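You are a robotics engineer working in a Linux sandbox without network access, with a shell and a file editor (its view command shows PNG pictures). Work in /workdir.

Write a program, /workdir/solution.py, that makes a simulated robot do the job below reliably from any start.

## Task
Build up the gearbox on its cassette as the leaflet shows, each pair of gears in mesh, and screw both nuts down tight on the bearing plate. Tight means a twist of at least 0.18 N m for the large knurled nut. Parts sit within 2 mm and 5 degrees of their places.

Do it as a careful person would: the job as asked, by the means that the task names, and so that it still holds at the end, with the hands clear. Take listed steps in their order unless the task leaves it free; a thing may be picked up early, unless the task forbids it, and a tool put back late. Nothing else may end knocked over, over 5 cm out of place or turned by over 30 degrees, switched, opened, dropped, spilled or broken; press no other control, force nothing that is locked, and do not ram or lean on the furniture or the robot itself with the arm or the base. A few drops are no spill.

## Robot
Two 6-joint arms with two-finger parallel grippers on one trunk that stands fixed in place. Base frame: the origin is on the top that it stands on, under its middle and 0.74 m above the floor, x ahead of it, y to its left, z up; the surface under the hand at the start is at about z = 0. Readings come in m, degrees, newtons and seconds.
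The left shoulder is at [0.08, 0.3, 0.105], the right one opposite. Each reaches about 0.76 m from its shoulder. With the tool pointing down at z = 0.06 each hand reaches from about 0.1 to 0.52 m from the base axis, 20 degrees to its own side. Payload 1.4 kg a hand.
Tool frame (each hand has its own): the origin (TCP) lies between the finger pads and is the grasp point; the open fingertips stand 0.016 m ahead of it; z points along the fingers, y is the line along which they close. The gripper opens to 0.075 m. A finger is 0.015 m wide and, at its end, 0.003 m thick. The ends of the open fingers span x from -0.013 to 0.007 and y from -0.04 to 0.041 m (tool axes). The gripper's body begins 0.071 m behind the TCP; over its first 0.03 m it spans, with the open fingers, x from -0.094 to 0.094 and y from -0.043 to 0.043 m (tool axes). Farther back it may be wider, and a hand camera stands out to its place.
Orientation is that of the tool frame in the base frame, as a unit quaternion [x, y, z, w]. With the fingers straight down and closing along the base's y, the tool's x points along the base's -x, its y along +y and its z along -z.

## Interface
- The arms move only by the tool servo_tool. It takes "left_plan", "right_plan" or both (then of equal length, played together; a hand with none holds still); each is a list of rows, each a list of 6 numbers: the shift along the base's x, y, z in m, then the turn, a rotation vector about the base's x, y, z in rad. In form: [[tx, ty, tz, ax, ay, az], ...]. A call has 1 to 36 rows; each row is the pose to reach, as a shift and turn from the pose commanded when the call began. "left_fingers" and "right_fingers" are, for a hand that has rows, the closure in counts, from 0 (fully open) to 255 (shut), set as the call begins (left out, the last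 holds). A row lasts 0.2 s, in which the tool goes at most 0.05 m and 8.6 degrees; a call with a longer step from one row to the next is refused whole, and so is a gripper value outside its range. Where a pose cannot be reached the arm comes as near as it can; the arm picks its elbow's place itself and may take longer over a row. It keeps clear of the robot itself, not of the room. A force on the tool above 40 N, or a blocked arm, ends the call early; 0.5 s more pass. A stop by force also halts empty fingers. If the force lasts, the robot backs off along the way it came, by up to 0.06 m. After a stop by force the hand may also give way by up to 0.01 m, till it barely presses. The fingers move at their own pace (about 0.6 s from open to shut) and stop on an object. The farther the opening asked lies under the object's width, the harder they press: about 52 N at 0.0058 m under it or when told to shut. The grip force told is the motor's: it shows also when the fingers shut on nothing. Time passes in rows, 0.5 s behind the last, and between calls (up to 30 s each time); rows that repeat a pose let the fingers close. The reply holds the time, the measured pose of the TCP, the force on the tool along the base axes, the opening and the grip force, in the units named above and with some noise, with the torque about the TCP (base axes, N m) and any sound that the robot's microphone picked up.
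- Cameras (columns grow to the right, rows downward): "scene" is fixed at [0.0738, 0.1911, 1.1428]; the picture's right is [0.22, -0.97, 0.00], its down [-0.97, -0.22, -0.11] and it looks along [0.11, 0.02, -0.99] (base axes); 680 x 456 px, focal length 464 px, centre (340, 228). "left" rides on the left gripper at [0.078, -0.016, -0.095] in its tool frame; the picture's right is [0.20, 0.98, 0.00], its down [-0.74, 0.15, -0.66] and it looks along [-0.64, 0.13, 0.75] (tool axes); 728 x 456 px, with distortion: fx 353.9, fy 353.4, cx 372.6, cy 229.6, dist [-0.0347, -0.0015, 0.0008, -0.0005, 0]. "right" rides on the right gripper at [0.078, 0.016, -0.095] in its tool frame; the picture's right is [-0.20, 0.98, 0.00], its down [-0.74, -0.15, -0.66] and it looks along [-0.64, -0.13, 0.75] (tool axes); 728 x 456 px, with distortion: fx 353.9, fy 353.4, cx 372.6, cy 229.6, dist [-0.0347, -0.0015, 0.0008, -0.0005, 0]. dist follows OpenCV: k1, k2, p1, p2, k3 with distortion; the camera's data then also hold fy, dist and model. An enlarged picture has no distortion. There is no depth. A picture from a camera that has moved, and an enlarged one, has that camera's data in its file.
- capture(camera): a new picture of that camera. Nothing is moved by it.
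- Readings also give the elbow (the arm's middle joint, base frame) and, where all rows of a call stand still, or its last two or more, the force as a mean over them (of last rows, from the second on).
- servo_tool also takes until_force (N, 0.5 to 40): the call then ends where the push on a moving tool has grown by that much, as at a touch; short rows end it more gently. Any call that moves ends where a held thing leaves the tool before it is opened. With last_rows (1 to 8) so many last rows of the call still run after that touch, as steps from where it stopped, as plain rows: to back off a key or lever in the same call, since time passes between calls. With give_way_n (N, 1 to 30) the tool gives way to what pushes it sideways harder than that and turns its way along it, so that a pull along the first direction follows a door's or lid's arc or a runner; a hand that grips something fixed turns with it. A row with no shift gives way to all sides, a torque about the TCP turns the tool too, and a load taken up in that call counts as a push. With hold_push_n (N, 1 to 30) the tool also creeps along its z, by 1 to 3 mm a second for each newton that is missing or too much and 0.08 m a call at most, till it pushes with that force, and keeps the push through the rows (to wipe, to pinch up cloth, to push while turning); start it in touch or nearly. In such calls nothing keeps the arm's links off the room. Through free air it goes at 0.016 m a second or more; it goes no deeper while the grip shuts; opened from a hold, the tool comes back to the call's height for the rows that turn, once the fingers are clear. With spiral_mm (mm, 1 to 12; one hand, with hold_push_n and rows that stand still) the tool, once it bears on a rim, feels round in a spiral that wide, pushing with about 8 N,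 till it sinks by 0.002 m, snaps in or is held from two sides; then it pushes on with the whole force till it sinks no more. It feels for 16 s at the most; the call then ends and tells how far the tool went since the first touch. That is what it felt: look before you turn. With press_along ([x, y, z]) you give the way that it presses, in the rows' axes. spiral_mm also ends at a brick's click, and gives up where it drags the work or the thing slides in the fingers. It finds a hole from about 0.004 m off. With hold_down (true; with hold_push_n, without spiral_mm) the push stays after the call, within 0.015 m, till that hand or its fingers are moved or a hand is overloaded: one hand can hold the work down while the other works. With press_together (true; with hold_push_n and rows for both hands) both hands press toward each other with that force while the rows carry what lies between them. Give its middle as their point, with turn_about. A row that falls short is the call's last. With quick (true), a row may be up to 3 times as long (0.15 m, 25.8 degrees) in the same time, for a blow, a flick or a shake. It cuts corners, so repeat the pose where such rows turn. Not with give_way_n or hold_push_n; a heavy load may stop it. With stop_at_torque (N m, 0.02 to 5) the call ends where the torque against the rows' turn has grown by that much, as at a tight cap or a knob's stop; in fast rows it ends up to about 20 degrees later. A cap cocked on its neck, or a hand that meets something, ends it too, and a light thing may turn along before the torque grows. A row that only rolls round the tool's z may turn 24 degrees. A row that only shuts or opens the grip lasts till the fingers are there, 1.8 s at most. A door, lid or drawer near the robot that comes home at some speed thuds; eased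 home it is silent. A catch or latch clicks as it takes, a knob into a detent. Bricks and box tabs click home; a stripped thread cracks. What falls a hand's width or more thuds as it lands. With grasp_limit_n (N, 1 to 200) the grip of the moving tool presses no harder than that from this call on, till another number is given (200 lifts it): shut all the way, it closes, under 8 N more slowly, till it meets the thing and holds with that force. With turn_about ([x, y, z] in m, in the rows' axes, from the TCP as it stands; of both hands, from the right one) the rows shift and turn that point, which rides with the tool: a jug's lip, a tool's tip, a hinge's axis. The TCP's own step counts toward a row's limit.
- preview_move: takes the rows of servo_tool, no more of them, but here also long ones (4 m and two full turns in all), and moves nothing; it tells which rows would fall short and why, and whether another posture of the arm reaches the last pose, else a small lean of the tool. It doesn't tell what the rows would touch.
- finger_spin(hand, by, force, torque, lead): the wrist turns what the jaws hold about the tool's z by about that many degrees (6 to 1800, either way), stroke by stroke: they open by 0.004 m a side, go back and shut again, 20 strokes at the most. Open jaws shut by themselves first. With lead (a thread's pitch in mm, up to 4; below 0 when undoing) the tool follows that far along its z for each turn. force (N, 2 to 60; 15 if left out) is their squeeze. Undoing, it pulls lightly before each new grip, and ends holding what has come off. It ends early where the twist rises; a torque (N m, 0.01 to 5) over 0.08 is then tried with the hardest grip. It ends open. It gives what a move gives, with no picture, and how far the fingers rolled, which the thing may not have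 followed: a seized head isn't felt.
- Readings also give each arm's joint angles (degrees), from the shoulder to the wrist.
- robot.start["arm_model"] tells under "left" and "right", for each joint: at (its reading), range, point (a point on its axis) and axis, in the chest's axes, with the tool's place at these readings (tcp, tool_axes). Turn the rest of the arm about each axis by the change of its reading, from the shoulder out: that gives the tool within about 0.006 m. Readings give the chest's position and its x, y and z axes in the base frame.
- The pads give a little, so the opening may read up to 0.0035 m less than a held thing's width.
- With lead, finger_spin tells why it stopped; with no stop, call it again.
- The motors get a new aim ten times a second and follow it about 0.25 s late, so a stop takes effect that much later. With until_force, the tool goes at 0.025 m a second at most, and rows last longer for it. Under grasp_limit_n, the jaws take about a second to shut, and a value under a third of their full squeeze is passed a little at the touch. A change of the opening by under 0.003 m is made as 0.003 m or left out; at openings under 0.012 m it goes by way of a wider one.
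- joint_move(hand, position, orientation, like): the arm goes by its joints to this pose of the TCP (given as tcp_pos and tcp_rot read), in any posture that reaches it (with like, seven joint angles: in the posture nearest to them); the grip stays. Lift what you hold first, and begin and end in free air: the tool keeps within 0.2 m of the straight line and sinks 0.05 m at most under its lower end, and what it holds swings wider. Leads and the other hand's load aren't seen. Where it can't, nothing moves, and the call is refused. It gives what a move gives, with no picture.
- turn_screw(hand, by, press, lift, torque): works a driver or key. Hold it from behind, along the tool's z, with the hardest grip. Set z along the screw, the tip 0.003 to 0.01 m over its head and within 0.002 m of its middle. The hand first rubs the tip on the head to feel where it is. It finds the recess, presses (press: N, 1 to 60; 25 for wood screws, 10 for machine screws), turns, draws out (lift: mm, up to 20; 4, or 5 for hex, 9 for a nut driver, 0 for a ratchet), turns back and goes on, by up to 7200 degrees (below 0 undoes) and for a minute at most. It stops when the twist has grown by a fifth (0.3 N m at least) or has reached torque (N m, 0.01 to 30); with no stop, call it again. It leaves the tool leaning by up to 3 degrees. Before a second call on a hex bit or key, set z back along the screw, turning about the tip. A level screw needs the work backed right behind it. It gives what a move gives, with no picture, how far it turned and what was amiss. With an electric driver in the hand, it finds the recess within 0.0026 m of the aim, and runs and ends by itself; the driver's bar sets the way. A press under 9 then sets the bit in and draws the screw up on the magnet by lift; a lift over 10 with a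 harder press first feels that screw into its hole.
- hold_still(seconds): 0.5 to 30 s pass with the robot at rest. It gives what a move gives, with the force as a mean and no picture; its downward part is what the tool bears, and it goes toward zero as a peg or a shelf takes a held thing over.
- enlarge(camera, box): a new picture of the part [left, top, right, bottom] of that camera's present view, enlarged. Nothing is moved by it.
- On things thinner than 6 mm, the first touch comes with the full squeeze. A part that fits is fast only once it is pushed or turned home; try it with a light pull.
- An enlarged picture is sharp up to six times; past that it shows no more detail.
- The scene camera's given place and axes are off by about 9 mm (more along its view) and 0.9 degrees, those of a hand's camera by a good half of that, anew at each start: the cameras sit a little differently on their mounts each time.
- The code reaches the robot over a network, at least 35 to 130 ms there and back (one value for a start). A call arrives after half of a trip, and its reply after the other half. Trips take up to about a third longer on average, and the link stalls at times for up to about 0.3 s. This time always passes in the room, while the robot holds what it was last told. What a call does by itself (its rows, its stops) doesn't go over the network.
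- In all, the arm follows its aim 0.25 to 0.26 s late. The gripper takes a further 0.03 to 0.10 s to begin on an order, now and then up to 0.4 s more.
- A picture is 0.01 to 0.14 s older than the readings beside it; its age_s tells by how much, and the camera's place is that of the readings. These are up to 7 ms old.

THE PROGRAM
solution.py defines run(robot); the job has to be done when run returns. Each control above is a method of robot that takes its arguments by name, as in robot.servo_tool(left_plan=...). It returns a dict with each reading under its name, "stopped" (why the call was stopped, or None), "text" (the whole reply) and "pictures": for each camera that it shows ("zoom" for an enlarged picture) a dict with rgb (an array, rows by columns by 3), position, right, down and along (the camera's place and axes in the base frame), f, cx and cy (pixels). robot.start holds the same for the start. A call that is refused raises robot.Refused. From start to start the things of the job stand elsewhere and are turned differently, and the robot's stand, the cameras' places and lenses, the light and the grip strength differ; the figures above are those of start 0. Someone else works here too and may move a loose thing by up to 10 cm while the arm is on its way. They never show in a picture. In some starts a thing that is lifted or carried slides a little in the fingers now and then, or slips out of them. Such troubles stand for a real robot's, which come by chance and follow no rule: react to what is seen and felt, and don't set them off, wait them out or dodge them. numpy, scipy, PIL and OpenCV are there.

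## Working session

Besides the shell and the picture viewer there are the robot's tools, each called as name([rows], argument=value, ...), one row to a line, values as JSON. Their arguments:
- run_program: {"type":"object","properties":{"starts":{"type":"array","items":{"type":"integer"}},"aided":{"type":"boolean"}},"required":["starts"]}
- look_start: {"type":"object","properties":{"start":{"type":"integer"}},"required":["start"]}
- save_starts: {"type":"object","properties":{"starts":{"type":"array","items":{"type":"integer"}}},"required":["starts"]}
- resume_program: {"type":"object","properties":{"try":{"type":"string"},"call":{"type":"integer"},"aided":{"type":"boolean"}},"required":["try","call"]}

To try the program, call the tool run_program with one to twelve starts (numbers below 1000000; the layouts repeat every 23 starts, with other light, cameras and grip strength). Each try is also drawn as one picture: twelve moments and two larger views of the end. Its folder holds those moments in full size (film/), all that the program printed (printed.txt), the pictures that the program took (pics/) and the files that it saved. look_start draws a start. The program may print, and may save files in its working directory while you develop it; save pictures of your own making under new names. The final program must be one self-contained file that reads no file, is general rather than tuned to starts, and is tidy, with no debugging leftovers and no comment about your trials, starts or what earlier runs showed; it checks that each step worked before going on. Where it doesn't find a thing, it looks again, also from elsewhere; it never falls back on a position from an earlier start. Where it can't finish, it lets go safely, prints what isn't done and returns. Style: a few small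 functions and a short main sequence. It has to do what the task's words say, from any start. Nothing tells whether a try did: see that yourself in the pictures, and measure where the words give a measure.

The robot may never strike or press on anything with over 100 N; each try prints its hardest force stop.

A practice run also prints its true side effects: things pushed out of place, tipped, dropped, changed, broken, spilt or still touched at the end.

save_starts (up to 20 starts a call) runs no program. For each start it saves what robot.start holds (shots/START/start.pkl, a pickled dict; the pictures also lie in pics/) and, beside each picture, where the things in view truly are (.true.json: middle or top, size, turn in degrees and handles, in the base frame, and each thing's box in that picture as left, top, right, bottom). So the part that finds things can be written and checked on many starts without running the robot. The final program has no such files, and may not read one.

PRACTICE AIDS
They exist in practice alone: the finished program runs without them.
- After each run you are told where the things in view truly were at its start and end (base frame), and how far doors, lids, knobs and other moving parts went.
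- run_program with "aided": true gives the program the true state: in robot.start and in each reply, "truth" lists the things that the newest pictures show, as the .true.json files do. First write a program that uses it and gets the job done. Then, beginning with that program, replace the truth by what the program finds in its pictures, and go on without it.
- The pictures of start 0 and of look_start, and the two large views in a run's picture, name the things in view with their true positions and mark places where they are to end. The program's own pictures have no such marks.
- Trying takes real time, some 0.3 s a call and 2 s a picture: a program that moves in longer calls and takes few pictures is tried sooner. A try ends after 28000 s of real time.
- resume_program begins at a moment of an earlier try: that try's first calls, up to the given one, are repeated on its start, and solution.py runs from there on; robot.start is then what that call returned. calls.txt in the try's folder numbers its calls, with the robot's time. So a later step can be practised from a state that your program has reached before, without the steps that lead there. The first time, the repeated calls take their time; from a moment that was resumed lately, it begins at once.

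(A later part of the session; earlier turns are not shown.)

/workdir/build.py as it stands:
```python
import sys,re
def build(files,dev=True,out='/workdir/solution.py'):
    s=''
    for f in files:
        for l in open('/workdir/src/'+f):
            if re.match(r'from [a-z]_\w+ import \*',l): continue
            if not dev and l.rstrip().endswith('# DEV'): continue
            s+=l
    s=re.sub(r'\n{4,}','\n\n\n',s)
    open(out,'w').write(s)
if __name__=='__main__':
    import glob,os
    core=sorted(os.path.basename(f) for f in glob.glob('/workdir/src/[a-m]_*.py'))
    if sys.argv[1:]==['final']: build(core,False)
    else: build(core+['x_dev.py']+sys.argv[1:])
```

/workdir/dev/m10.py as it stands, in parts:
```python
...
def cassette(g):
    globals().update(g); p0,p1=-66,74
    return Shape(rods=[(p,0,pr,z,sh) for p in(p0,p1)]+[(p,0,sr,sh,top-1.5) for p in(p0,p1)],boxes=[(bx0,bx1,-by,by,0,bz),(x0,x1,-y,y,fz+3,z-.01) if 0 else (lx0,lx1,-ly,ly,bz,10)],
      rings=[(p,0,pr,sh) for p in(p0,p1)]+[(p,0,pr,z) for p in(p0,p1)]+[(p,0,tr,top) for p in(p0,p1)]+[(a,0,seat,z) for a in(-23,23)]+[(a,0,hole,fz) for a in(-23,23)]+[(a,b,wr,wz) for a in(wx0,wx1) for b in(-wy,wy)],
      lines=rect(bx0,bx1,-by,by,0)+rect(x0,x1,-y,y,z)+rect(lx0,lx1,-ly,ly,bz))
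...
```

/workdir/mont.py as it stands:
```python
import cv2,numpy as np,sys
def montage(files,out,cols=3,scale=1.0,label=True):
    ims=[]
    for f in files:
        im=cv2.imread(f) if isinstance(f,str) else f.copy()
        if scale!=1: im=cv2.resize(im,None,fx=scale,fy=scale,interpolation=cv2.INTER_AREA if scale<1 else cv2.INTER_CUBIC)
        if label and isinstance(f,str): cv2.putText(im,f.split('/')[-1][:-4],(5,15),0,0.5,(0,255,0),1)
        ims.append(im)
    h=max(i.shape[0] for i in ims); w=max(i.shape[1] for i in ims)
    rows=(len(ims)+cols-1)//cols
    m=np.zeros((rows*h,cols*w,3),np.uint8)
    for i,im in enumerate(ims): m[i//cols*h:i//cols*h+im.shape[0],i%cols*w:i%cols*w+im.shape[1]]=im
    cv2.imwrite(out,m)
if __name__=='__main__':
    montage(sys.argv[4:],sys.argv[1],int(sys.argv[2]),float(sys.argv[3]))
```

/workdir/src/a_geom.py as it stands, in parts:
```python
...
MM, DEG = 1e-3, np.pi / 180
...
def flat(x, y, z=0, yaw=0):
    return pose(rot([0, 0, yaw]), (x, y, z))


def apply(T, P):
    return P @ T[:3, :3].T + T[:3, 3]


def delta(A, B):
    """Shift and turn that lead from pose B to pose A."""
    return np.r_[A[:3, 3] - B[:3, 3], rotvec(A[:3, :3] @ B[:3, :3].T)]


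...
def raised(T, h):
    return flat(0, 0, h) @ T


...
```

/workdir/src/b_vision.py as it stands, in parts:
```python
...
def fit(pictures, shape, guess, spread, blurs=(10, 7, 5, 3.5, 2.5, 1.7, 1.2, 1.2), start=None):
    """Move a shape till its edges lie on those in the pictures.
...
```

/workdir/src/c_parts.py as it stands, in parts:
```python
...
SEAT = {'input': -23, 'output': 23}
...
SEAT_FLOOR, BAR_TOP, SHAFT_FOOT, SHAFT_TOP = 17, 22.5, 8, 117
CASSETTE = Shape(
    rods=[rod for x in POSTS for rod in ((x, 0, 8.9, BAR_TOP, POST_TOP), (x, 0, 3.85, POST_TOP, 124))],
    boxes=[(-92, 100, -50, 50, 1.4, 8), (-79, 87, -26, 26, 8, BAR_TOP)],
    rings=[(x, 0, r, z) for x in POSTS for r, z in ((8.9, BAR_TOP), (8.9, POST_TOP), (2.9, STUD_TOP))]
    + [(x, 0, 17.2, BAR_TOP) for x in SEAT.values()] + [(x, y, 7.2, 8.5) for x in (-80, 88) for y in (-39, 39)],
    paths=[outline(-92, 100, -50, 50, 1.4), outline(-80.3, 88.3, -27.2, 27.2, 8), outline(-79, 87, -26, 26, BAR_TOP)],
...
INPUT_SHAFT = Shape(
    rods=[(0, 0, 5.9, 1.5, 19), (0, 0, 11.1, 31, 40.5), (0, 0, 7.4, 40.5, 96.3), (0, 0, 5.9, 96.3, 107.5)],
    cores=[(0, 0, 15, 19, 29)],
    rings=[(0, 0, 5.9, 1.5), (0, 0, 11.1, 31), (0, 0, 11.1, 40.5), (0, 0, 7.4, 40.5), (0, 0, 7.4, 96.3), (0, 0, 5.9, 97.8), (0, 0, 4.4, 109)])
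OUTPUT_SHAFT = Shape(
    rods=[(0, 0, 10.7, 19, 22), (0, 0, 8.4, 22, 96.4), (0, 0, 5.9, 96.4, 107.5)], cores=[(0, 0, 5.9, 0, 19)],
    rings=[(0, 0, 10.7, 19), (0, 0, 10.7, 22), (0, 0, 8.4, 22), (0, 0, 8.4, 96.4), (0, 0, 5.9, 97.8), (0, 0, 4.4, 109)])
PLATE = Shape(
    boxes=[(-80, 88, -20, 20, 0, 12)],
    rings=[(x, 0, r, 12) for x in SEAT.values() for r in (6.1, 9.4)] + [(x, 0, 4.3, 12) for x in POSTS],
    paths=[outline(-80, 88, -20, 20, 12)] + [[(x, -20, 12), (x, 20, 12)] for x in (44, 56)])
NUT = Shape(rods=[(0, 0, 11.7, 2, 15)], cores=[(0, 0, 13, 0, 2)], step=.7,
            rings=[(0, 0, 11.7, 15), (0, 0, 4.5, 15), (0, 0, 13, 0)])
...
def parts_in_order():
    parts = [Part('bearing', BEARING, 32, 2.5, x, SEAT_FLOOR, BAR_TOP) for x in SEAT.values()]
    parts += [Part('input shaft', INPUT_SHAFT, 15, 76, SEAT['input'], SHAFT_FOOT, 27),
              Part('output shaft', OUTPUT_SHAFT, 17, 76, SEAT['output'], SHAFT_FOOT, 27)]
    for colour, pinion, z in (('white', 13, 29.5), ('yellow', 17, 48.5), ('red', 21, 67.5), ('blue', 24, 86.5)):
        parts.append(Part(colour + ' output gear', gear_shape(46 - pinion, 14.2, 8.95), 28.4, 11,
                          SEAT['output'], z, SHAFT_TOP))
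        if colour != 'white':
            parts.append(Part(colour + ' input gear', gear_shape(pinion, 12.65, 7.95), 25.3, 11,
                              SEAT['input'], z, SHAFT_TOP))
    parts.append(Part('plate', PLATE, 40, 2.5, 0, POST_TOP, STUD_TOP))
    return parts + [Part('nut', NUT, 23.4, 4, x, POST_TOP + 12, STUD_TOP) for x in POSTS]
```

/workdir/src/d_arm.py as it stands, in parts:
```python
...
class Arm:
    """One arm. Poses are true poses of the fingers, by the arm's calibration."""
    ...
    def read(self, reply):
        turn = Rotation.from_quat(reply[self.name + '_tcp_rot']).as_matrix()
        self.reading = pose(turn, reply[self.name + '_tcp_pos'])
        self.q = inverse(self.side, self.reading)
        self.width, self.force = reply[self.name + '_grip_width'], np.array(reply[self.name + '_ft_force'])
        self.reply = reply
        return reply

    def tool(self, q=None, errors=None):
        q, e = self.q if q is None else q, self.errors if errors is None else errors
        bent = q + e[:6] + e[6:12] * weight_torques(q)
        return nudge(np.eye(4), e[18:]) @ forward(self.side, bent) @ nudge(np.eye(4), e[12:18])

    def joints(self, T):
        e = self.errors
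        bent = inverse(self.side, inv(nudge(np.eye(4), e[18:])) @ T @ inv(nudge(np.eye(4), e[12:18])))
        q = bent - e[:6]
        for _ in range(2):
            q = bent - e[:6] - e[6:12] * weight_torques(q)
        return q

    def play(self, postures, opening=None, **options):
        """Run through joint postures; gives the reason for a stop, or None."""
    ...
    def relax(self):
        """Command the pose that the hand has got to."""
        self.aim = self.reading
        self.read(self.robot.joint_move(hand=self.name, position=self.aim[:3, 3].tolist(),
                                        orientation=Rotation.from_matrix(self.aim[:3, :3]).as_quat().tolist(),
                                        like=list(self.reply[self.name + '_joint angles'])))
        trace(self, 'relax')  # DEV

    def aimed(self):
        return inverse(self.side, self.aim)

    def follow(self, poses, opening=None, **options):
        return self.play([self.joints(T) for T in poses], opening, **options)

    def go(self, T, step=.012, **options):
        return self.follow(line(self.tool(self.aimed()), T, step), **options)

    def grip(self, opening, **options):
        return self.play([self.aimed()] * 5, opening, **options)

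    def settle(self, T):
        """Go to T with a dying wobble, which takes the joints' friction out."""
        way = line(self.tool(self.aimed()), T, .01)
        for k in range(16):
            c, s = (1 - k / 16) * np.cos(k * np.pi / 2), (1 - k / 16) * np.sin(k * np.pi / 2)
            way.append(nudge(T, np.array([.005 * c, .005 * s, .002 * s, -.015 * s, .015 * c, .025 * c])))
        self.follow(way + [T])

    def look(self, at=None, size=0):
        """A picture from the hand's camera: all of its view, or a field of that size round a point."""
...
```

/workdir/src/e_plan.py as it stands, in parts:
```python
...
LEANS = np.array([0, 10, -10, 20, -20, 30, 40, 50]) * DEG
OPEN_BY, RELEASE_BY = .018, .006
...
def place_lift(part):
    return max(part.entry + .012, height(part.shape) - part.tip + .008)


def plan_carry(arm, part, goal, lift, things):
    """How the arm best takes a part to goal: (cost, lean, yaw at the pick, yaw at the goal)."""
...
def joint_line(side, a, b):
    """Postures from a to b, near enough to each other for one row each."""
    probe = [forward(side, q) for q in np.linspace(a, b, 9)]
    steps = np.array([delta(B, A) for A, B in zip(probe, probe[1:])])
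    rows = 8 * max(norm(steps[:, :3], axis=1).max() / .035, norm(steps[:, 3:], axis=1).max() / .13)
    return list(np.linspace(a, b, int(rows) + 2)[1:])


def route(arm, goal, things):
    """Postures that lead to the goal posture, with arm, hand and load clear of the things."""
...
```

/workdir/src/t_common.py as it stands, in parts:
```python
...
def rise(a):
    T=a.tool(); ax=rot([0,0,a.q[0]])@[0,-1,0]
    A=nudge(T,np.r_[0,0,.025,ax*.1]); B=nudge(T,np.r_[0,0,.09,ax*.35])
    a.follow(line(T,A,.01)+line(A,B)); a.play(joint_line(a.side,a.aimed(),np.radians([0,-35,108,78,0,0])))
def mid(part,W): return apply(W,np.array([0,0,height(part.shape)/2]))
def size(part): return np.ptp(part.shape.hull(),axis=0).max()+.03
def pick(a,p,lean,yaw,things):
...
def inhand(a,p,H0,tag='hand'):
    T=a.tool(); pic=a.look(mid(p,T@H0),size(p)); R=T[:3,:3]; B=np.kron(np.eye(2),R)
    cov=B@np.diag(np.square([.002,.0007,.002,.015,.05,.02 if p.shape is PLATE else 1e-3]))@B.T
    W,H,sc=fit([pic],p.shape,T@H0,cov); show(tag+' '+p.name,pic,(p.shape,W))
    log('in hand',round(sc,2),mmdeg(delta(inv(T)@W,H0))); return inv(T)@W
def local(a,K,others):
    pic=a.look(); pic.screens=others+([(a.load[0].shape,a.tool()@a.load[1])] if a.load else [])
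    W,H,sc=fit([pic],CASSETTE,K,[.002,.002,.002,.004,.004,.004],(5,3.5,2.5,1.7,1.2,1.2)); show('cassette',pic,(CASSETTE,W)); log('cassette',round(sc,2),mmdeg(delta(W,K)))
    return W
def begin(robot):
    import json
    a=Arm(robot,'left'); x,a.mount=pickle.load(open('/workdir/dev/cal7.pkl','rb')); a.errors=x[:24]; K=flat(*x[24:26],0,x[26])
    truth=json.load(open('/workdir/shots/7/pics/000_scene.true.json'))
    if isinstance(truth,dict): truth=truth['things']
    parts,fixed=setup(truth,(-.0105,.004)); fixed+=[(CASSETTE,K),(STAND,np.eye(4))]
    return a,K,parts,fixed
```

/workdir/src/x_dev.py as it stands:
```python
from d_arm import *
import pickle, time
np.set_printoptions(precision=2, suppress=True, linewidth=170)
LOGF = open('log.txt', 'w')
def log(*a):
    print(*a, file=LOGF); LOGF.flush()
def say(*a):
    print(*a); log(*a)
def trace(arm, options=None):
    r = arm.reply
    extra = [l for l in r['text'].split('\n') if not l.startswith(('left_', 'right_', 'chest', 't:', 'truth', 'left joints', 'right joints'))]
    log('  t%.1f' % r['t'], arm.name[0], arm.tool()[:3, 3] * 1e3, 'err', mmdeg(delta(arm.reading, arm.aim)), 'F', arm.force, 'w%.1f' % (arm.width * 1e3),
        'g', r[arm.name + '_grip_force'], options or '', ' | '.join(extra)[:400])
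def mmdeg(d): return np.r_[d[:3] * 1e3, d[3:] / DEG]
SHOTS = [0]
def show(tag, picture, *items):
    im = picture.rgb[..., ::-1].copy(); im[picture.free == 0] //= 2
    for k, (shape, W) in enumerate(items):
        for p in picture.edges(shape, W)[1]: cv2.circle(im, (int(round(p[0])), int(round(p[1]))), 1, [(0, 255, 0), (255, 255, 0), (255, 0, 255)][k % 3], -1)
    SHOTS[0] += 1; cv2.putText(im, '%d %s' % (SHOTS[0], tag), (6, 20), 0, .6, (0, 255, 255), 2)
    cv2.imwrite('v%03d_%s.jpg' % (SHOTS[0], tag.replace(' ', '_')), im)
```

View /workdir/view/a.png

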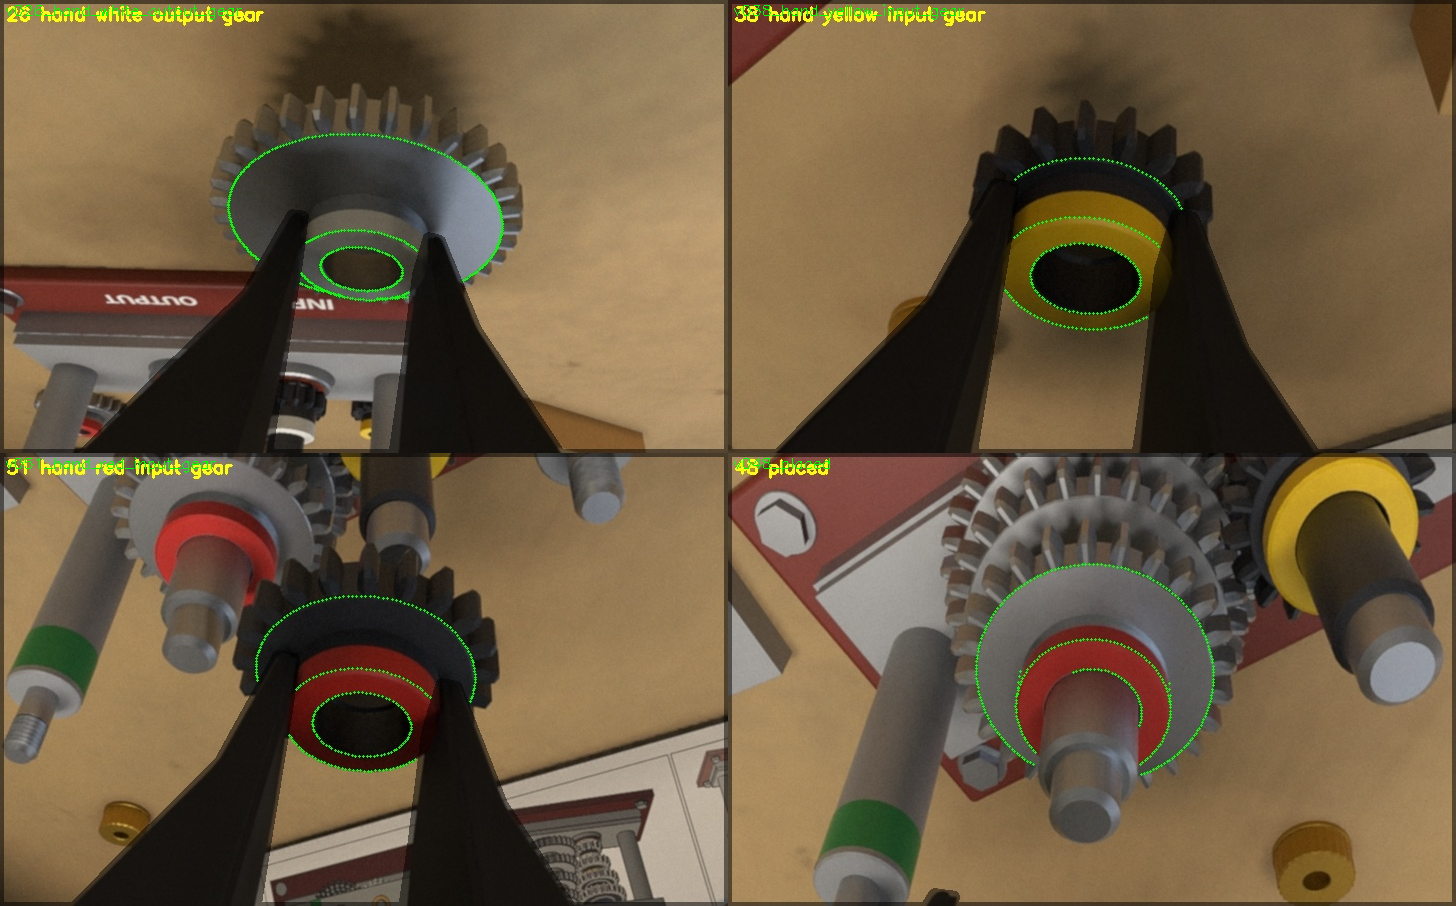

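```bash
cd /workdir && python3 - <<'E'
import re
s=open('src/c_parts.py').read()
s=s.replace("('white', 13, 29.5), ('yellow', 17, 48.5), ('red', 21, 67.5), ('blue', 24, 86.5)","('white', 13, 29.5), ('yellow', 17, 48.5), ('red', 21, 67.5), ('blue', 24, 86.5)")
open('src/c_parts.py','w').write(s)
s=open('src/t_common.py').read()
s=s.replace("    a=Arm(robot,'left'); x,a.mount","    resumed='left' not in robot.start.get('pictures',{})\n    if resumed:\n        st=pickle.load(open('/workdir/shots/7/start.pkl','rb')); now=robot.hold_still(seconds=.5); robot.start=st\n    a=Arm(robot,'left'); a.other=Arm(robot,'right')\n    if resumed: a.read(now); a.relax(); a.other.read(now); a.other.aim=a.other.reading\n    x,a.mount")
open('src/t_common.py','w').write(s)
E
cat > src/t_3.py <<'E'
def turned(T,W,ang): return W@flat(0,0,0,ang)@inv(W)@T
def tops(a,K2,done,tag='tops'):
    out=[]
    for nm,sh in (('input',INPUT_SHAFT),('output',OUTPUT_SHAFT)):
        W0=K2@flat(SEAT[nm]*MM,0,SHAFT_FOOT*MM); pic=a.look(apply(W0,np.array([0,0,.1])),.05)
        pic.screens=[d for d in done if d[0] is not sh]+[(CASSETTE,K2)]+([(a.load[0].shape,a.tool()@a.load[1])] if a.load else [])
        W,H,sc=fit([pic],sh,W0,[.0005,.0005,.0005,.02,.02,1e-5]); show(tag,pic,(sh,W))
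        d=apply(inv(W0)@W,np.array([0,0,.109]))*1e3; log('top',nm,round(sc,2),d); out.append(W)
    return out
def run(robot):
    a,K,parts,fixed=begin(robot); done=[]; FIRST=6
    rise(a.other); a.other.play(joint_line(-1,a.other.aimed(),np.radians([-40,-30,70,88,0,0])))
    for p in parts[:FIRST]: p.pose=K@p.place; done.append((p.shape,p.pose))
    for p in parts[FIRST:12]:
        log('=====',p.name)
        things=fixed+[(o.shape,o.pose) for o in parts if o is not p]; lift=place_lift(p)
        c,lean,y0,y1=plan_carry(a,p,raised(K@p.place,p.short),lift,things); log('plan',c,lean/DEG,y0/DEG,y1/DEG)
        pick(a,p,lean,y0,things)
        H=inhand(a,p,a.load[1]@flat(0,0,0,y0-y1)); a.load=(p,H)
        a.play(route(a,a.joints(raised(K@p.place@inv(H),p.entry+.012)),things)); a.play([a.aimed()]*2)
        if a.width<p.width-.005: return
        H=inhand(a,p,H); a.load=(p,H); K2=local(a,K,done); tops(a,K2,done)
        G=K2@p.place; T=G@inv(H); a.settle(raised(T,p.entry+.003)); log('above',mmdeg(delta(a.tool(),T)))
        if 'input' in p.name:
            why=a.go(raised(T,.004),step=.004,until_force=15); log('down',why,mmdeg(delta(a.tool(),T)))
            if not why:
                way=[turned(raised(T,z*MM),G,t*DEG) for z,t in ((2,4),(0,8),(-1,8),(-2,2),(-3,-4),(-4,-8),(-5,-8),(-6,-2),(-7,4),(-8,4),(-8,-2),(-8,0))]
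                why=a.follow(way)
        else: why=a.go(raised(T,-.010),step=.003,until_force=15)
        log('down',why,mmdeg(delta(a.tool(),T)))
        if delta(a.tool(),T)[2]>.0035+p.short:
            inhand(a,p,H,'stuck'); return
        a.relax(); a.grip(p.width+RELEASE_BY); a.load=None; a.go(raised(T,lift+.005)); a.play([a.aimed()]*2)
        p.pose=K@p.place; pic=a.look(mid(p,p.pose),size(p)); pic.screens=done+[(CASSETTE,K2)]
        W,_,sc=fit([pic],p.shape,K2@p.place,[.002,.002,.004,.02,.02,1e-5]); show('placed',pic,(p.shape,W)); log('placed',round(sc,2),mmdeg(delta(W,K2@p.place)))
        done.append((p.shape,p.pose))
E
python3 build.py t_common.py t_3.py
```

```text
(no output)
```

resume_program(try="018_start7", call=121, aided=true)

```text
start 7: the program ran to its end; ended at 399 s after 134 calls; force stops 0; side effects: none; picture: runs/019_start7/film.png
truly, at the start (base frame, m): ball bearing middle [0.213, 0.077, 0.005], turned -178.0 degrees; ball bearing middle [0.187, 0.273, 0.005], turned -10.0 degrees; input shaft middle [0.269, 0.276, 0.054], turned -60.0 degrees; output shaft middle [0.419, 0.247, 0.059], turned -123.0 degrees; white banded output gear middle [0.193, 0.166, 0.01], turned 27.0 degrees; yellow banded output gear middle [0.335, -0.134, 0.01], turned -174.0 degrees; yellow banded input gear middle [0.406, 0.164, 0.01], turned 168.0 degrees; red banded output gear middle [0.421, -0.025, 0.01], turned -127.0 degrees; red banded input gear middle [0.456, 0.461, 0.01], turned 146.0 degrees; blue banded output gear middle [0.321, -0.266, 0.01], turned 167.0 degrees; blue banded input gear middle [0.254, 0.491, 0.01], turned 2.0 degrees; bearing plate middle [0.214, -0.015, 0.006], turned 171.0 degrees;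 large knurled nut middle [0.436, 0.091, 0.008], turned -129.0 degrees; large knurled nut middle [0.469, -0.136, 0.008], turned 156.0 degrees; shaft block middle [0.434, 0.27, 0.012], turned -123.0 degrees; gearbox leaflet middle [0.631, 0.108, 0.133], turned -90.0 degrees
truly, at the end (base frame, m): input shaft middle [0.312, 0.131, 0.063], turned -90.0 degrees; output shaft middle [0.312, 0.085, 0.063], turned -154.0 degrees; white banded output gear middle [0.312, 0.085, 0.04], turned -24.0 degrees; yellow banded output gear middle [0.312, 0.085, 0.059], turned 179.0 degrees; yellow banded input gear middle [0.312, 0.131, 0.059], turned 129.0 degrees; red banded output gear middle [0.312, 0.085, 0.078], turned -103.0 degrees; red banded input gear middle [0.312, 0.131, 0.078], turned 81.0 degrees; blue banded output gear middle [0.312, 0.085, 0.097], turned -166.0 degrees; blue banded input gear middle [0.312, 0.131, 0.097], turned -74.0 degrees; bearing plate middle [0.312, 0.104, 0.113], turned -90.0 degrees; large knurled nut middle [0.436, 0.091, 0.008], turned -129.0 degrees; large knurled nut middle [0.469, -0.136, 0.008], turned 156.0 degrees; shaft block middle [0.433, 0.27, 0.012], turned -124.0 degrees; gearbox leaflet middle [0.631, 0.108, 0.133], turned -90.0 degrees
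```

```bash
cd /workdir/runs/019_start7 && grep -v relax log.txt | grep -vE "^  t.*g 0\.[01] *$" | cut -c1-200 | grep -E "^(=====|plan|above|down|placed|top|in hand|cass)|until"; tail -12 log.txt | cut -c1-200; ls *.jpg | tail -12; tail -3 calls.txt
```

```text
===== yellow input gear
plan 0.7771854016544191 10.0 144.0 0.0
in hand 0.78 [-1.16 -0.49 -0.45 -0.11  0.98  0.  ]
in hand 0.77 [ 0.13 -0.05 -0.18  0.14 -0.1  -0.  ]
cassette 0.66 [-1.35 -0.42 -0.38  0.1   0.16 -0.18]
top input 0.55 [  0.04   0.47 109.16]
top output 0.0 [ -0.   0. 109.]
above [-0.27  0.27 70.34  0.17  0.24  0.03]
  t227.7 l [301.5  140.74  82.79] err [ 0.45  1.01  5.18  0.09 -0.36 -0.06] F [0.9 0.6 3.2] w24.0 g 53.4 {'until_force': 15} 
down None [ 0.37  0.98  9.15  0.09 -0.35 -0.08]
down None [ 0.51  2.03  0.84  0.01 -0.9   0.3 ]
placed 0.68 [0.56 0.85 1.25 0.12 0.07 0.  ]
===== red output gear
plan 0.4023721037933956 10.0 64.0 48.0
in hand 0.7 [-0.41  0.3   1.42  0.06 -0.26 -0.  ]
in hand 0.72 [ 0.05 -0.11  0.05  0.12  0.14 -0.  ]
cassette 0.8 [-0.68 -0.52 -0.38  0.02  0.05 -0.17]
top input 0.63 [ -0.16   0.24 109.22]
top output 0.5 [ -0.55  -0.6  109.  ]
above [-0.58  0.29 50.5   0.27  0.39 -0.15]
  t262.0 l [299.41  91.21  93.7 ] err [ 1.19 -0.32  8.52 -0.31 -0.49 -0.01] F [ 1.8 -0.4  6.6] w27.2 g 53.9 {'until_force': 15} 
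down None [ 1.08 -0.37 -1.62 -0.3  -0.48 -0.02]
placed 0.63 [ 0.43  0.66 -0.57  0.34  0.37 -0.  ]
===== red input gear
plan 0.502823559866599 10.0 239.99999999999997 48.0
in hand 0.7 [ 0.31  0.38 -0.35  0.11  0.82 -0.  ]
in hand 0.72 [ 0.07 -0.02 -0.09 -0.08  0.1   0.  ]
cassette 0.75 [-0.38 -0.1  -0.71  0.09  0.03 -0.12]
top input 0.61 [  0.06   0.32 109.12]
top output 0.55 [  0.46   0.34 109.25]
above [-0.79  0.3  49.29  0.24  0.52  0.01]
  t294.1 l [299.16 137.51  98.32] err [-0.51  0.41  0.79  0.27  0.27  0.03] F [ 0.9 -0.2  1.1] w24.0 g 54.3 {'until_force': 15} 
down None [-0.5   0.4   4.87  0.27  0.26  0.03]
down None [-0.52  1.03  0.89 -0.1  -0.09 -0.11]
placed 0.63 [-0.01  0.36  0.63  0.54  0.38 -0.  ]
===== blue output gear
plan 2.626795923885118 40.0 128.0 48.0
in hand 0.35 [ 0.57 -0.27  1.63  0.17  0.99 -0.  ]
in hand 0.58 [-0.22  0.69  0.57  0.43 -0.6  -0.  ]
cassette 0.74 [ 0.04  1.19 -1.51  0.03 -0.02  0.01]
top input 0.65 [  0.27   0.57 109.37]
top output 0.64 [  0.49   0.45 109.47]
above [-3.04  2.23 28.33  0.79  1.17  0.04]
  t329.0 l [297.1   94.37 112.55] err [ 1.46 -2.15 11.   -1.12 -0.91 -0.12] F [-1.   0.4  5.4] w26.9 g 53.5 {'until_force': 15} 
down None [ 1.45 -2.3   0.6  -1.11 -0.89 -0.12]
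placed 0.61 [ 0.44 -1.46 -0.04  0.05  0.24 -0.  ]
===== blue input gear
plan 0.23611165377234752 10.0 40.0 56.0
in hand 0.65 [-1.41 -0.31  0.09 -0.03 -0.24 -0.  ]
in hand 0.65 [ 1.29 -0.03 -1.33 -0.02  0.59  0.  ]
cassette 0.78 [-0.65  0.23 -0.77  0.13 -0.01 -0.09]
top input 0.34 [  0.1    0.8  109.07]
top output 0.45 [  0.52   0.72 109.03]
above [-0.86  0.41 30.17  0.27  0.62  0.04]
  t359.9 l [299.26 136.75 116.04] err [-0.09 -0.02 -0.08  0.35  0.48  0.05] F [-0.1 -0.6  0.5] w24.0 g 54.2 {'until_force': 15} 
down None [-0.06 -0.04  4.04  0.35  0.48  0.05]
down None [-0.23  0.64  0.56 -0.47 -0.72 -0.25]
placed 0.68 [0.53 0.43 0.4  0.34 0.73 0.  ]
===== plate
plan 3.4284524565128107 -20.0 180.0 180.0
in hand 0.86 [-0.92 -0.43 -0.71 -0.04  0.35 -0.14]
in hand 0.85 [-1.22 -0.09  4.79  0.12 -1.2  -0.09]
cassette 0.48 [-0.81 -1.25  0.11  0.   -0.   -0.03]
top input 0.0 [ -0.  -0. 109.]
top output 0.0 [  0.  -0. 109.]
above [ 0.46  1.08 17.96  0.81  0.43  0.12]
  t394.4 l [302.2  111.65 130.84] err [ 0.79  0.84 10.19  0.31 -0.38  0.22] F [1.4 1.2 8.4] w39.4 g 53.5 {'until_force': 15} 
down None [ 0.69  0.83  0.13  0.32 -0.38  0.21]
placed 0.87 [ 0.49  0.8   0.37 -0.31  0.02  0.  ]
cassette 0.48 [-0.81 -1.25  0.11  0.   -0.   -0.03]
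top input 0.0 [ -0.  -0. 109.]
top output 0.0 [  0.  -0. 109.]
  t391.6 l [301.97 111.9  148.68] err [ 0.48  1.01 -4.7   0.81  0.45  0.14] F [-0.2 -0.9 -2.8] w39.4 g 53.6  
above [ 0.46  1.08 17.96  0.81  0.43  0.12]
  t394.4 l [302.2  111.65 130.84] err [ 0.79  0.84 10.19  0.31 -0.38  0.22] F [1.4 1.2 8.4] w39.4 g 53.5 {'until_force': 15} 
down None [ 0.69  0.83  0.13  0.32 -0.38  0.21]
  t395.2 l [302.   111.45 131.23] err [-0.2 -0.2  0.4  0.   0.   0. ] F [-1.6 -0.6 -0.7] w39.4 g 53.0 relax 
  t396.9 l [302.1  111.65 131.24] err [-0.1 -0.   0.4  0.  -0.   0. ] F [-0.9  0.  -0.4] w46.4 g 0.0 {'left_fingers': 98} 
  t398.3 l [301.51 112.4  161.61] err [ 0.02  1.54 -5.68  0.39  0.22  0.26] F [-2.1  0.1 -3.4] w46.4 g 0.1  
  t399.3 l [300.83 111.71 162.3 ] err [-0.68  0.84 -4.98  0.39  0.19  0.11] F [ 1.2  0.4 -0.5] w46.4 g 0.2  
placed 0.87 [ 0.49  0.8   0.37 -0.31  0.02  0.  ]
v031_hand_blue_input_gear.jpg
v032_cassette.jpg
v033_tops.jpg
v034_tops.jpg
v035_placed.jpg
v036_pick_plate.jpg
v037_hand_plate.jpg
v038_hand_plate.jpg
v039_cassette.jpg
v040_tops.jpg
v041_tops.jpg
v042_placed.jpg
253 398.3 s servo_tool
254 399.3 s servo_tool
255 399.3 s enlarge
```

```bash
cd /workdir/runs/019_start7 && python3 ../../mont.py ../../view/a.png 3 0.7 v036*.jpg v037*.jpg v038*.jpg v039*.jpg v042*.jpg v035*.jpg v022*.jpg v023*.jpg v024*.jpg; grep -A14 "===== plate" log.txt | cut -c1-180
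```

```text
===== plate
plan 3.4284524565128107 -20.0 180.0 180.0
  t371.4 l [210.92 -14.16  59.98] err [ 4.03 -2.62  5.7  -1.67 -0.7  -0.04] F [ 0.1 -1.3  1.9] w57.9 g 0.1 {'left_fingers': 57} 
  t372.3 l [210.43 -14.36  60.07] err [ 3.53 -2.82  5.8  -1.67 -0.7  -0.04] F [-0.3  0.9  0.8] w57.9 g 0.1  
found plate 0.9 [-0.52 -0.34 -0.46  0.01  0.04  0.48]
  t373.2 l [209.27 -14.07  59.01] err [ 2.85 -2.18  5.11 -1.24 -0.53 -0.12] F [0.1 0.  0.8] w57.9 g 0.1  
  t378.0 l [206.62 -12.51  19.58] err [ 0.08 -0.62  0.52 -0.28 -0.16  0.05] F [0.  0.6 0.5] w57.9 g 0.0  
at grasp [ 0.06 -0.6   0.45 -0.28 -0.17  0.04]
  t379.7 l [206.91 -12.41  19.58] err [ 0.38 -0.52  0.52 -0.28 -0.16  0.05] F [-0.1  0.5  0.1] w39.7 g 54.0 {'left_fingers': 255} 
  t380.9 l [207.17 -11.7   41.16] err [  0.45   0.12 -13.09   0.46   0.29  -0.09] F [ 0.4  0.6 -3.1] w39.7 g 54.3  
in hand 0.86 [-0.92 -0.43 -0.71 -0.04  0.35 -0.14]
  t386.0 l [303.28 114.71 156.16] err [ 0.95  3.62 -1.15  0.54  0.24  0.75] F [ 0.8 -0.5 -0.1] w39.4 g 53.9  
  t387.0 l [303.18 114.62 156.18] err [ 0.85  3.52 -1.15  0.62  0.32  0.74] F [ 0.9  0.1 -1.4] w39.4 g 53.4  
in hand 0.85 [-1.22 -0.09  4.79  0.12 -1.2  -0.09]
cassette 0.48 [-0.81 -1.25  0.11  0.   -0.   -0.03]
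```

View /workdir/view/a.png

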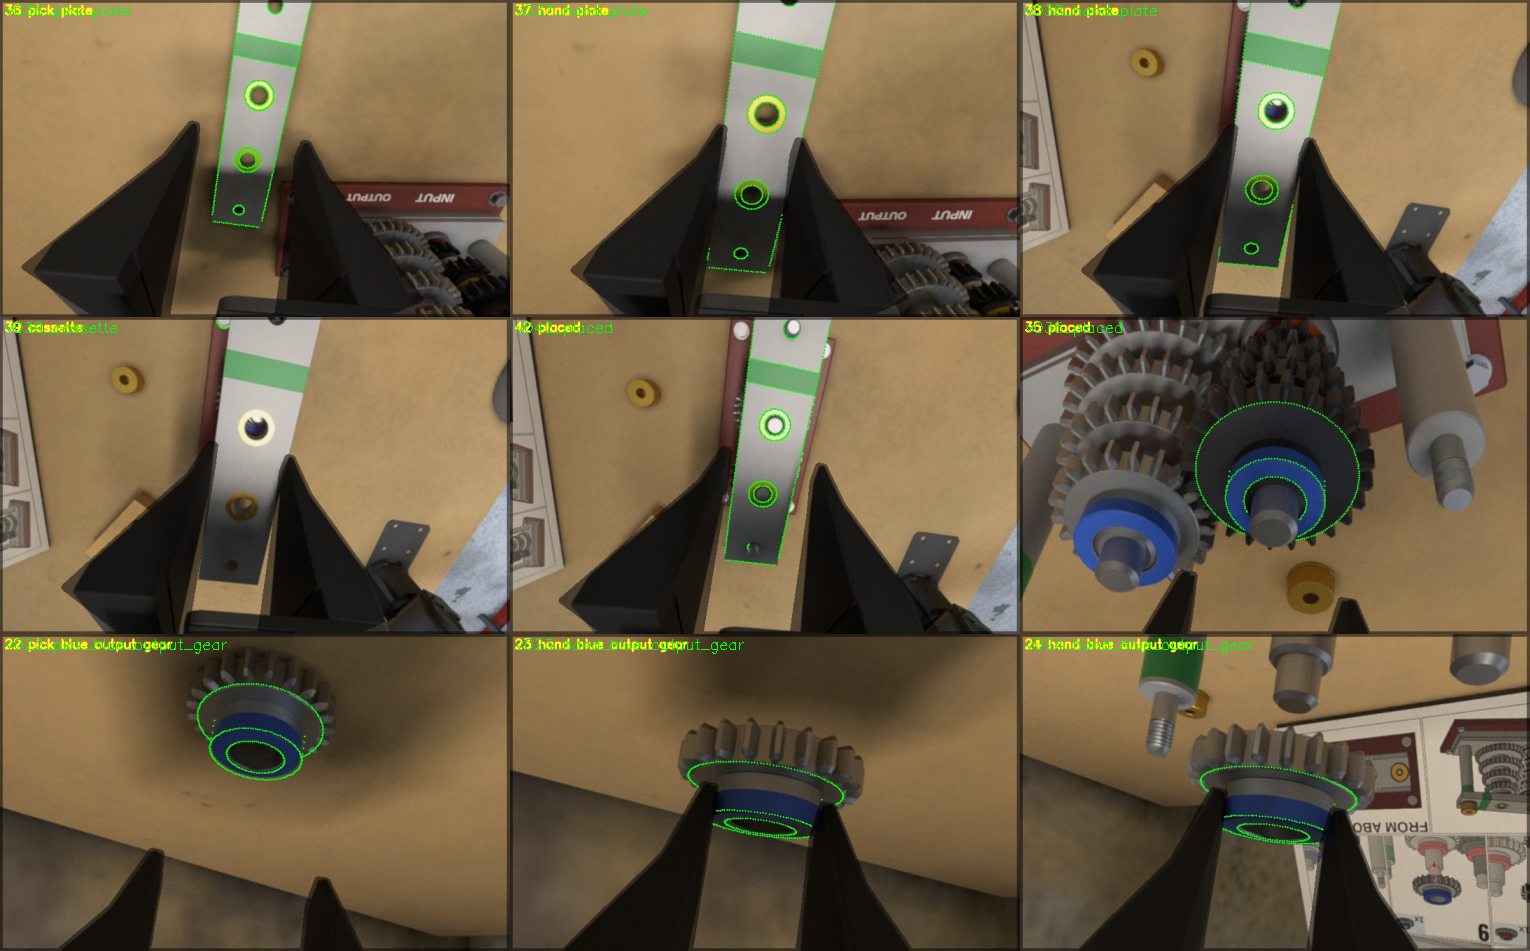

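```bash
cd /workdir
cat > src/t_4.py <<'E'
def run(robot):
    a,K,parts,fixed=begin(robot); done=[]; FIRST=12
    for p in parts[:FIRST]: p.pose=K@p.place; done.append((p.shape,p.pose))
    for p in parts[FIRST:13]:
        log('=====',p.name)
        things=fixed+[(o.shape,o.pose) for o in parts if o is not p]; lift=place_lift(p)
        global LEANS; LEANS=LEANS[:1]
        c,lean,y0,y1=plan_carry(a,p,raised(K@p.place,p.short),lift,things); log('plan',c,lean/DEG,y0/DEG,y1/DEG)
        pick(a,p,lean,y0,things)
        H=inhand(a,p,a.load[1]@flat(0,0,0,y0-y1)); a.load=(p,H)
        a.play(route(a,a.joints(raised(K@p.place@inv(H),p.entry+.012)),things)); a.play([a.aimed()]*2)
        if a.width<p.width-.005: return
        H=inhand(a,p,H); a.load=(p,H)
        pic=a.look(); pic.screens=[(p.shape,a.tool()@H)]; P0=K@parts[11].place
        P,_,sc=fit([pic],PLATE,P0,[.002,.002,.002,.004,.004,.004],(5,3.5,2.5,1.7,1.2,1.2)); show('plate',pic,(PLATE,P)); log('plate',sc,mmdeg(delta(P,P0)))
        G=P@inv(parts[11].place)@p.place; T=G@inv(H); a.settle(raised(T,p.entry+.003)); log('above',mmdeg(delta(a.tool(),T)))
        why=a.go(raised(T,p.entry-.008),step=.003,until_force=10); log('down',why,mmdeg(delta(a.tool(),T)))
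        inhand(a,p,H,'down')
        for k in range(4):
            a.read(robot.finger_spin(hand='left',by=360,lead=1.25,torque=.25)); trace(a); say(a.reply['text'][:700].split('\n')[0]); log('spun',mmdeg(delta(a.tool(),T)),a.q/DEG)
            pic=a.look(mid(p,G),.05); pic.screens=[(PLATE,P)]; W,_,sc=fit([pic],NUT,raised(G,.003),[.001,.001,.004,.01,.01,1e-5]); show('nut',pic,(NUT,W)); log('nut',sc,mmdeg(delta(W,G)))
            if a.reply['stopped']: break
E
python3 build.py t_common.py t_4.py
```

```text
(no output)
```

resume_program(try="019_start7", call=255, aided=true)

```text
start 7: the program ran to its end; ended at 478 s after 21 calls; force stops 1, the hardest at 40 N; side effects: gear bridge is still touched; picture: runs/020_start7/film.png
truly, at the start (base frame, m): ball bearing middle [0.213, 0.077, 0.005], turned -178.0 degrees; ball bearing middle [0.187, 0.273, 0.005], turned -10.0 degrees; input shaft middle [0.269, 0.276, 0.054], turned -60.0 degrees; output shaft middle [0.419, 0.247, 0.059], turned -123.0 degrees; white banded output gear middle [0.193, 0.166, 0.01], turned 27.0 degrees; yellow banded output gear middle [0.335, -0.134, 0.01], turned -174.0 degrees; yellow banded input gear middle [0.406, 0.164, 0.01], turned 168.0 degrees; red banded output gear middle [0.421, -0.025, 0.01], turned -127.0 degrees; red banded input gear middle [0.456, 0.461, 0.01], turned 146.0 degrees; blue banded output gear middle [0.321, -0.266, 0.01], turned 167.0 degrees; blue banded input gear middle [0.254, 0.491, 0.01], turned 2.0 degrees; bearing plate middle [0.214, -0.015, 0.006], turned 171.0 degrees; large knurled nut middle [0.436, 0.091, 0.008], turned -129.0 degrees; large knurled nut middle [0.469, -0.136, 0.008], turned 156.0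 degrees; shaft block middle [0.434, 0.27, 0.012], turned -123.0 degrees; gearbox leaflet middle [0.631, 0.108, 0.133], turned -90.0 degrees
truly, at the end (base frame, m): ball bearing middle [0.312, 0.131, 0.023], turned -154.0 degrees; input shaft middle [0.312, 0.131, 0.063], turned -92.0 degrees; output shaft middle [0.312, 0.085, 0.063], turned -152.0 degrees; white banded output gear middle [0.312, 0.085, 0.04], turned -23.0 degrees; yellow banded output gear middle [0.312, 0.085, 0.059], turned 180.0 degrees; yellow banded input gear middle [0.312, 0.131, 0.059], turned 126.0 degrees; red banded output gear middle [0.421, -0.023, 0.01], turned -132.0 degrees; blue banded output gear middle [0.312, 0.085, 0.078], turned -170.0 degrees; blue banded input gear middle [0.312, 0.131, 0.097], turned -74.0 degrees; bearing plate middle [0.312, 0.104, 0.113], turned -90.0 degrees; large knurled nut middle [0.312, 0.174, 0.133], turned 156.0 degrees; large knurled nut middle [0.469, -0.136, 0.008], turned 156.0 degrees; shaft block middle [0.433, 0.27, 0.012], turned -124.0 degrees; gearbox leaflet middle [0.631, 0.108, 0.133], turned -90.0 degrees; blue relay middle [0.294, 0.558, 0.022], turned -90.0 degrees; black relay middle [0.234, 0.558, 0.022], turned -90.0 degrees
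t: 478.1
```

```bash
cd /workdir/runs/020_start7 && cut -c1-620 log.txt; python3 ../../mont.py ../../view/a.png 3 0.7 v*.jpg; cat calls.txt | tail -22
```

```text
  t400.8 l [311.1 105.2 168.7] err [ 0.2  0.3 -0.3  0.   0.   0. ] F [-0.1  0.2 -0.4] w46.7 g 0.1 relax 
===== nut
plan 1.0184452564004665 0.0 80.0 64.0
  t406.6 l [427.09  90.28  61.69] err [ 2.   -5.16  7.11 -1.39 -1.24 -0.7 ] F [ 2.6 -1.5  2.2] w41.6 g 0.0 {'left_fingers': 114} 
  t407.6 l [426.89  90.47  61.39] err [ 1.8  -4.96  6.81 -1.45 -1.09 -0.71] F [ 1.4 -0.8  1.2] w41.6 g 0.2  
found nut 0.45 [ 1.09  2.87 -0.59 -0.02 -0.02  0.  ]
  t408.4 l [426.08  94.72  59.11] err [-0.16 -3.57  4.95 -0.87 -0.57 -0.46] F [-4.1  0.7 -1.4] w41.6 g 0.0  
  t411.3 l [425.74  98.46  15.22] err [-0.55  0.19 -4.23 -0.05  0.44 -0.23] F [ 0.3  0.5 -0.1] w41.6 g 0.1  stops so far: 1, the hardest at 40 N | stopped in row 12 (left hand): the force on the tool passed its limit at 40 N (the readings are from after the stop); the commanded pose is now the measured one
  t412.0 l [425.74  98.27  15.32] err [ 0.  -0.2  0.1  0.   0.   0. ] F [ 0.9 -0.7  0.4] w41.6 g 0.0 relax stops so far: 1, the hardest at 40 N
at grasp [-0.52  0.02 -4.09 -0.05  0.45 -0.21]
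  t413.8 l [425.27  97.96  15.04] err [-0.5  -0.5  -0.2  -0.01  0.26 -0.01] F [-1.5  0.9 -0.4] w24.6 g 54.0 {'left_fingers': 255} stops so far: 1, the hardest at 40 N
  t415.2 l [424.68  97.84  47.15] err [-1.66 -0.47 -7.35  0.14  0.87 -0.13] F [-2.4  1.5 -1.5] w24.6 g 53.7  stops so far: 1, the hardest at 40 N
in hand 0.53 [-1.52 -0.8   1.31 -0.23  0.15  0.  ]
  t417.6 l [302.51 176.96 158.28] err [ 2.81 -2.4   4.13 -0.68 -1.43 -0.41] F [ 0.  -0.6  0.8] w24.6 g 54.3  stops so far: 1, the hardest at 40 N
  t418.6 l [302.61 176.96 158.28] err [ 2.91 -2.4   4.13 -0.68 -1.43 -0.41] F [ 0.  -0.5  0.6] w24.6 g 53.7  stops so far: 1, the hardest at 40 N
in hand 0.54 [-0.16 -0.05  0.21  0.07  0.06 -0.  ]
plate 0.8395223798491401 [-0.07  1.66 -0.14  0.    0.02  0.14]
  t423.0 l [299.1  180.67 144.08] err [-0.35 -0.41 -1.45 -0.02  0.26 -0.12] F [ 0.4 -0.7 -0.3] w24.6 g 54.0  stops so far: 1, the hardest at 40 N
above [-0.32 -0.4   9.07 -0.02  0.26 -0.11]
  t424.6 l [299.09 180.31 141.92] err [-0.33 -0.73  7.43 -0.09 -0.08 -0.22] F [ 1.4 -1.1  0.6] w24.6 g 54.1 {'until_force': 10} stops so far: 1, the hardest at 40 N | stopped in row 4 (left hand): the force on the tool changed by as much as was asked; the commanded pose now lies on the row's line, as far along as the tool got
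  t425.4 l [299.1  180.21 141.92] err [ 0.  -0.1  0.   0.   0.   0. ] F [-0.1 -0.4  0.6] w24.6 g 54.0 relax stops so far: 1, the hardest at 40 N
down stopped in row 4 (left hand): the force on the tool changed by as much as was asked; the commanded pose now lies on the row's line, as far along as the tool got [-0.33 -0.86  6.91 -0.09 -0.08 -0.22]
in hand 0.59 [-0.97 -0.   -0.08  0.07  0.08  0.  ]
  t478.1 l [323.7  196.28 128.2 ] err [ 26.6   17.9  -11.3   -1.06  -2.58  83.55] F [0.2 0.8 0.9] w0.0 g 0.6  stops so far: 1, the hardest at 40 N | fingers rolled: 101.0 | strokes: 3 | stopped: the grip shut on nothing
t: 478.1
spun [24.28 15.21 -6.81  0.12 -6.43 83.22] [-15.18   2.56 100.31  71.76  -2.37 -73.54]
nut 0.5362440410966227 [-0.02 -1.42  6.56  0.14 -0.09  0.  ]
255 398.9 s enlarge
256 400.0 s hold_still
257 400.8 s joint_move
258 406.6 s servo_tool
259 407.6 s servo_tool
260 407.6 s enlarge
261 408.4 s servo_tool
262 411.3 s servo_tool
263 412.0 s joint_move
264 413.8 s servo_tool
265 415.2 s servo_tool
266 415.2 s enlarge
267 417.6 s servo_tool
268 418.6 s servo_tool
269 418.7 s enlarge
270 418.8 s enlarge
271 423.0 s servo_tool
272 424.6 s servo_tool
273 425.4 s joint_move
274 425.4 s enlarge
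275 478.1 s finger_spin
276 478.2 s enlarge
```

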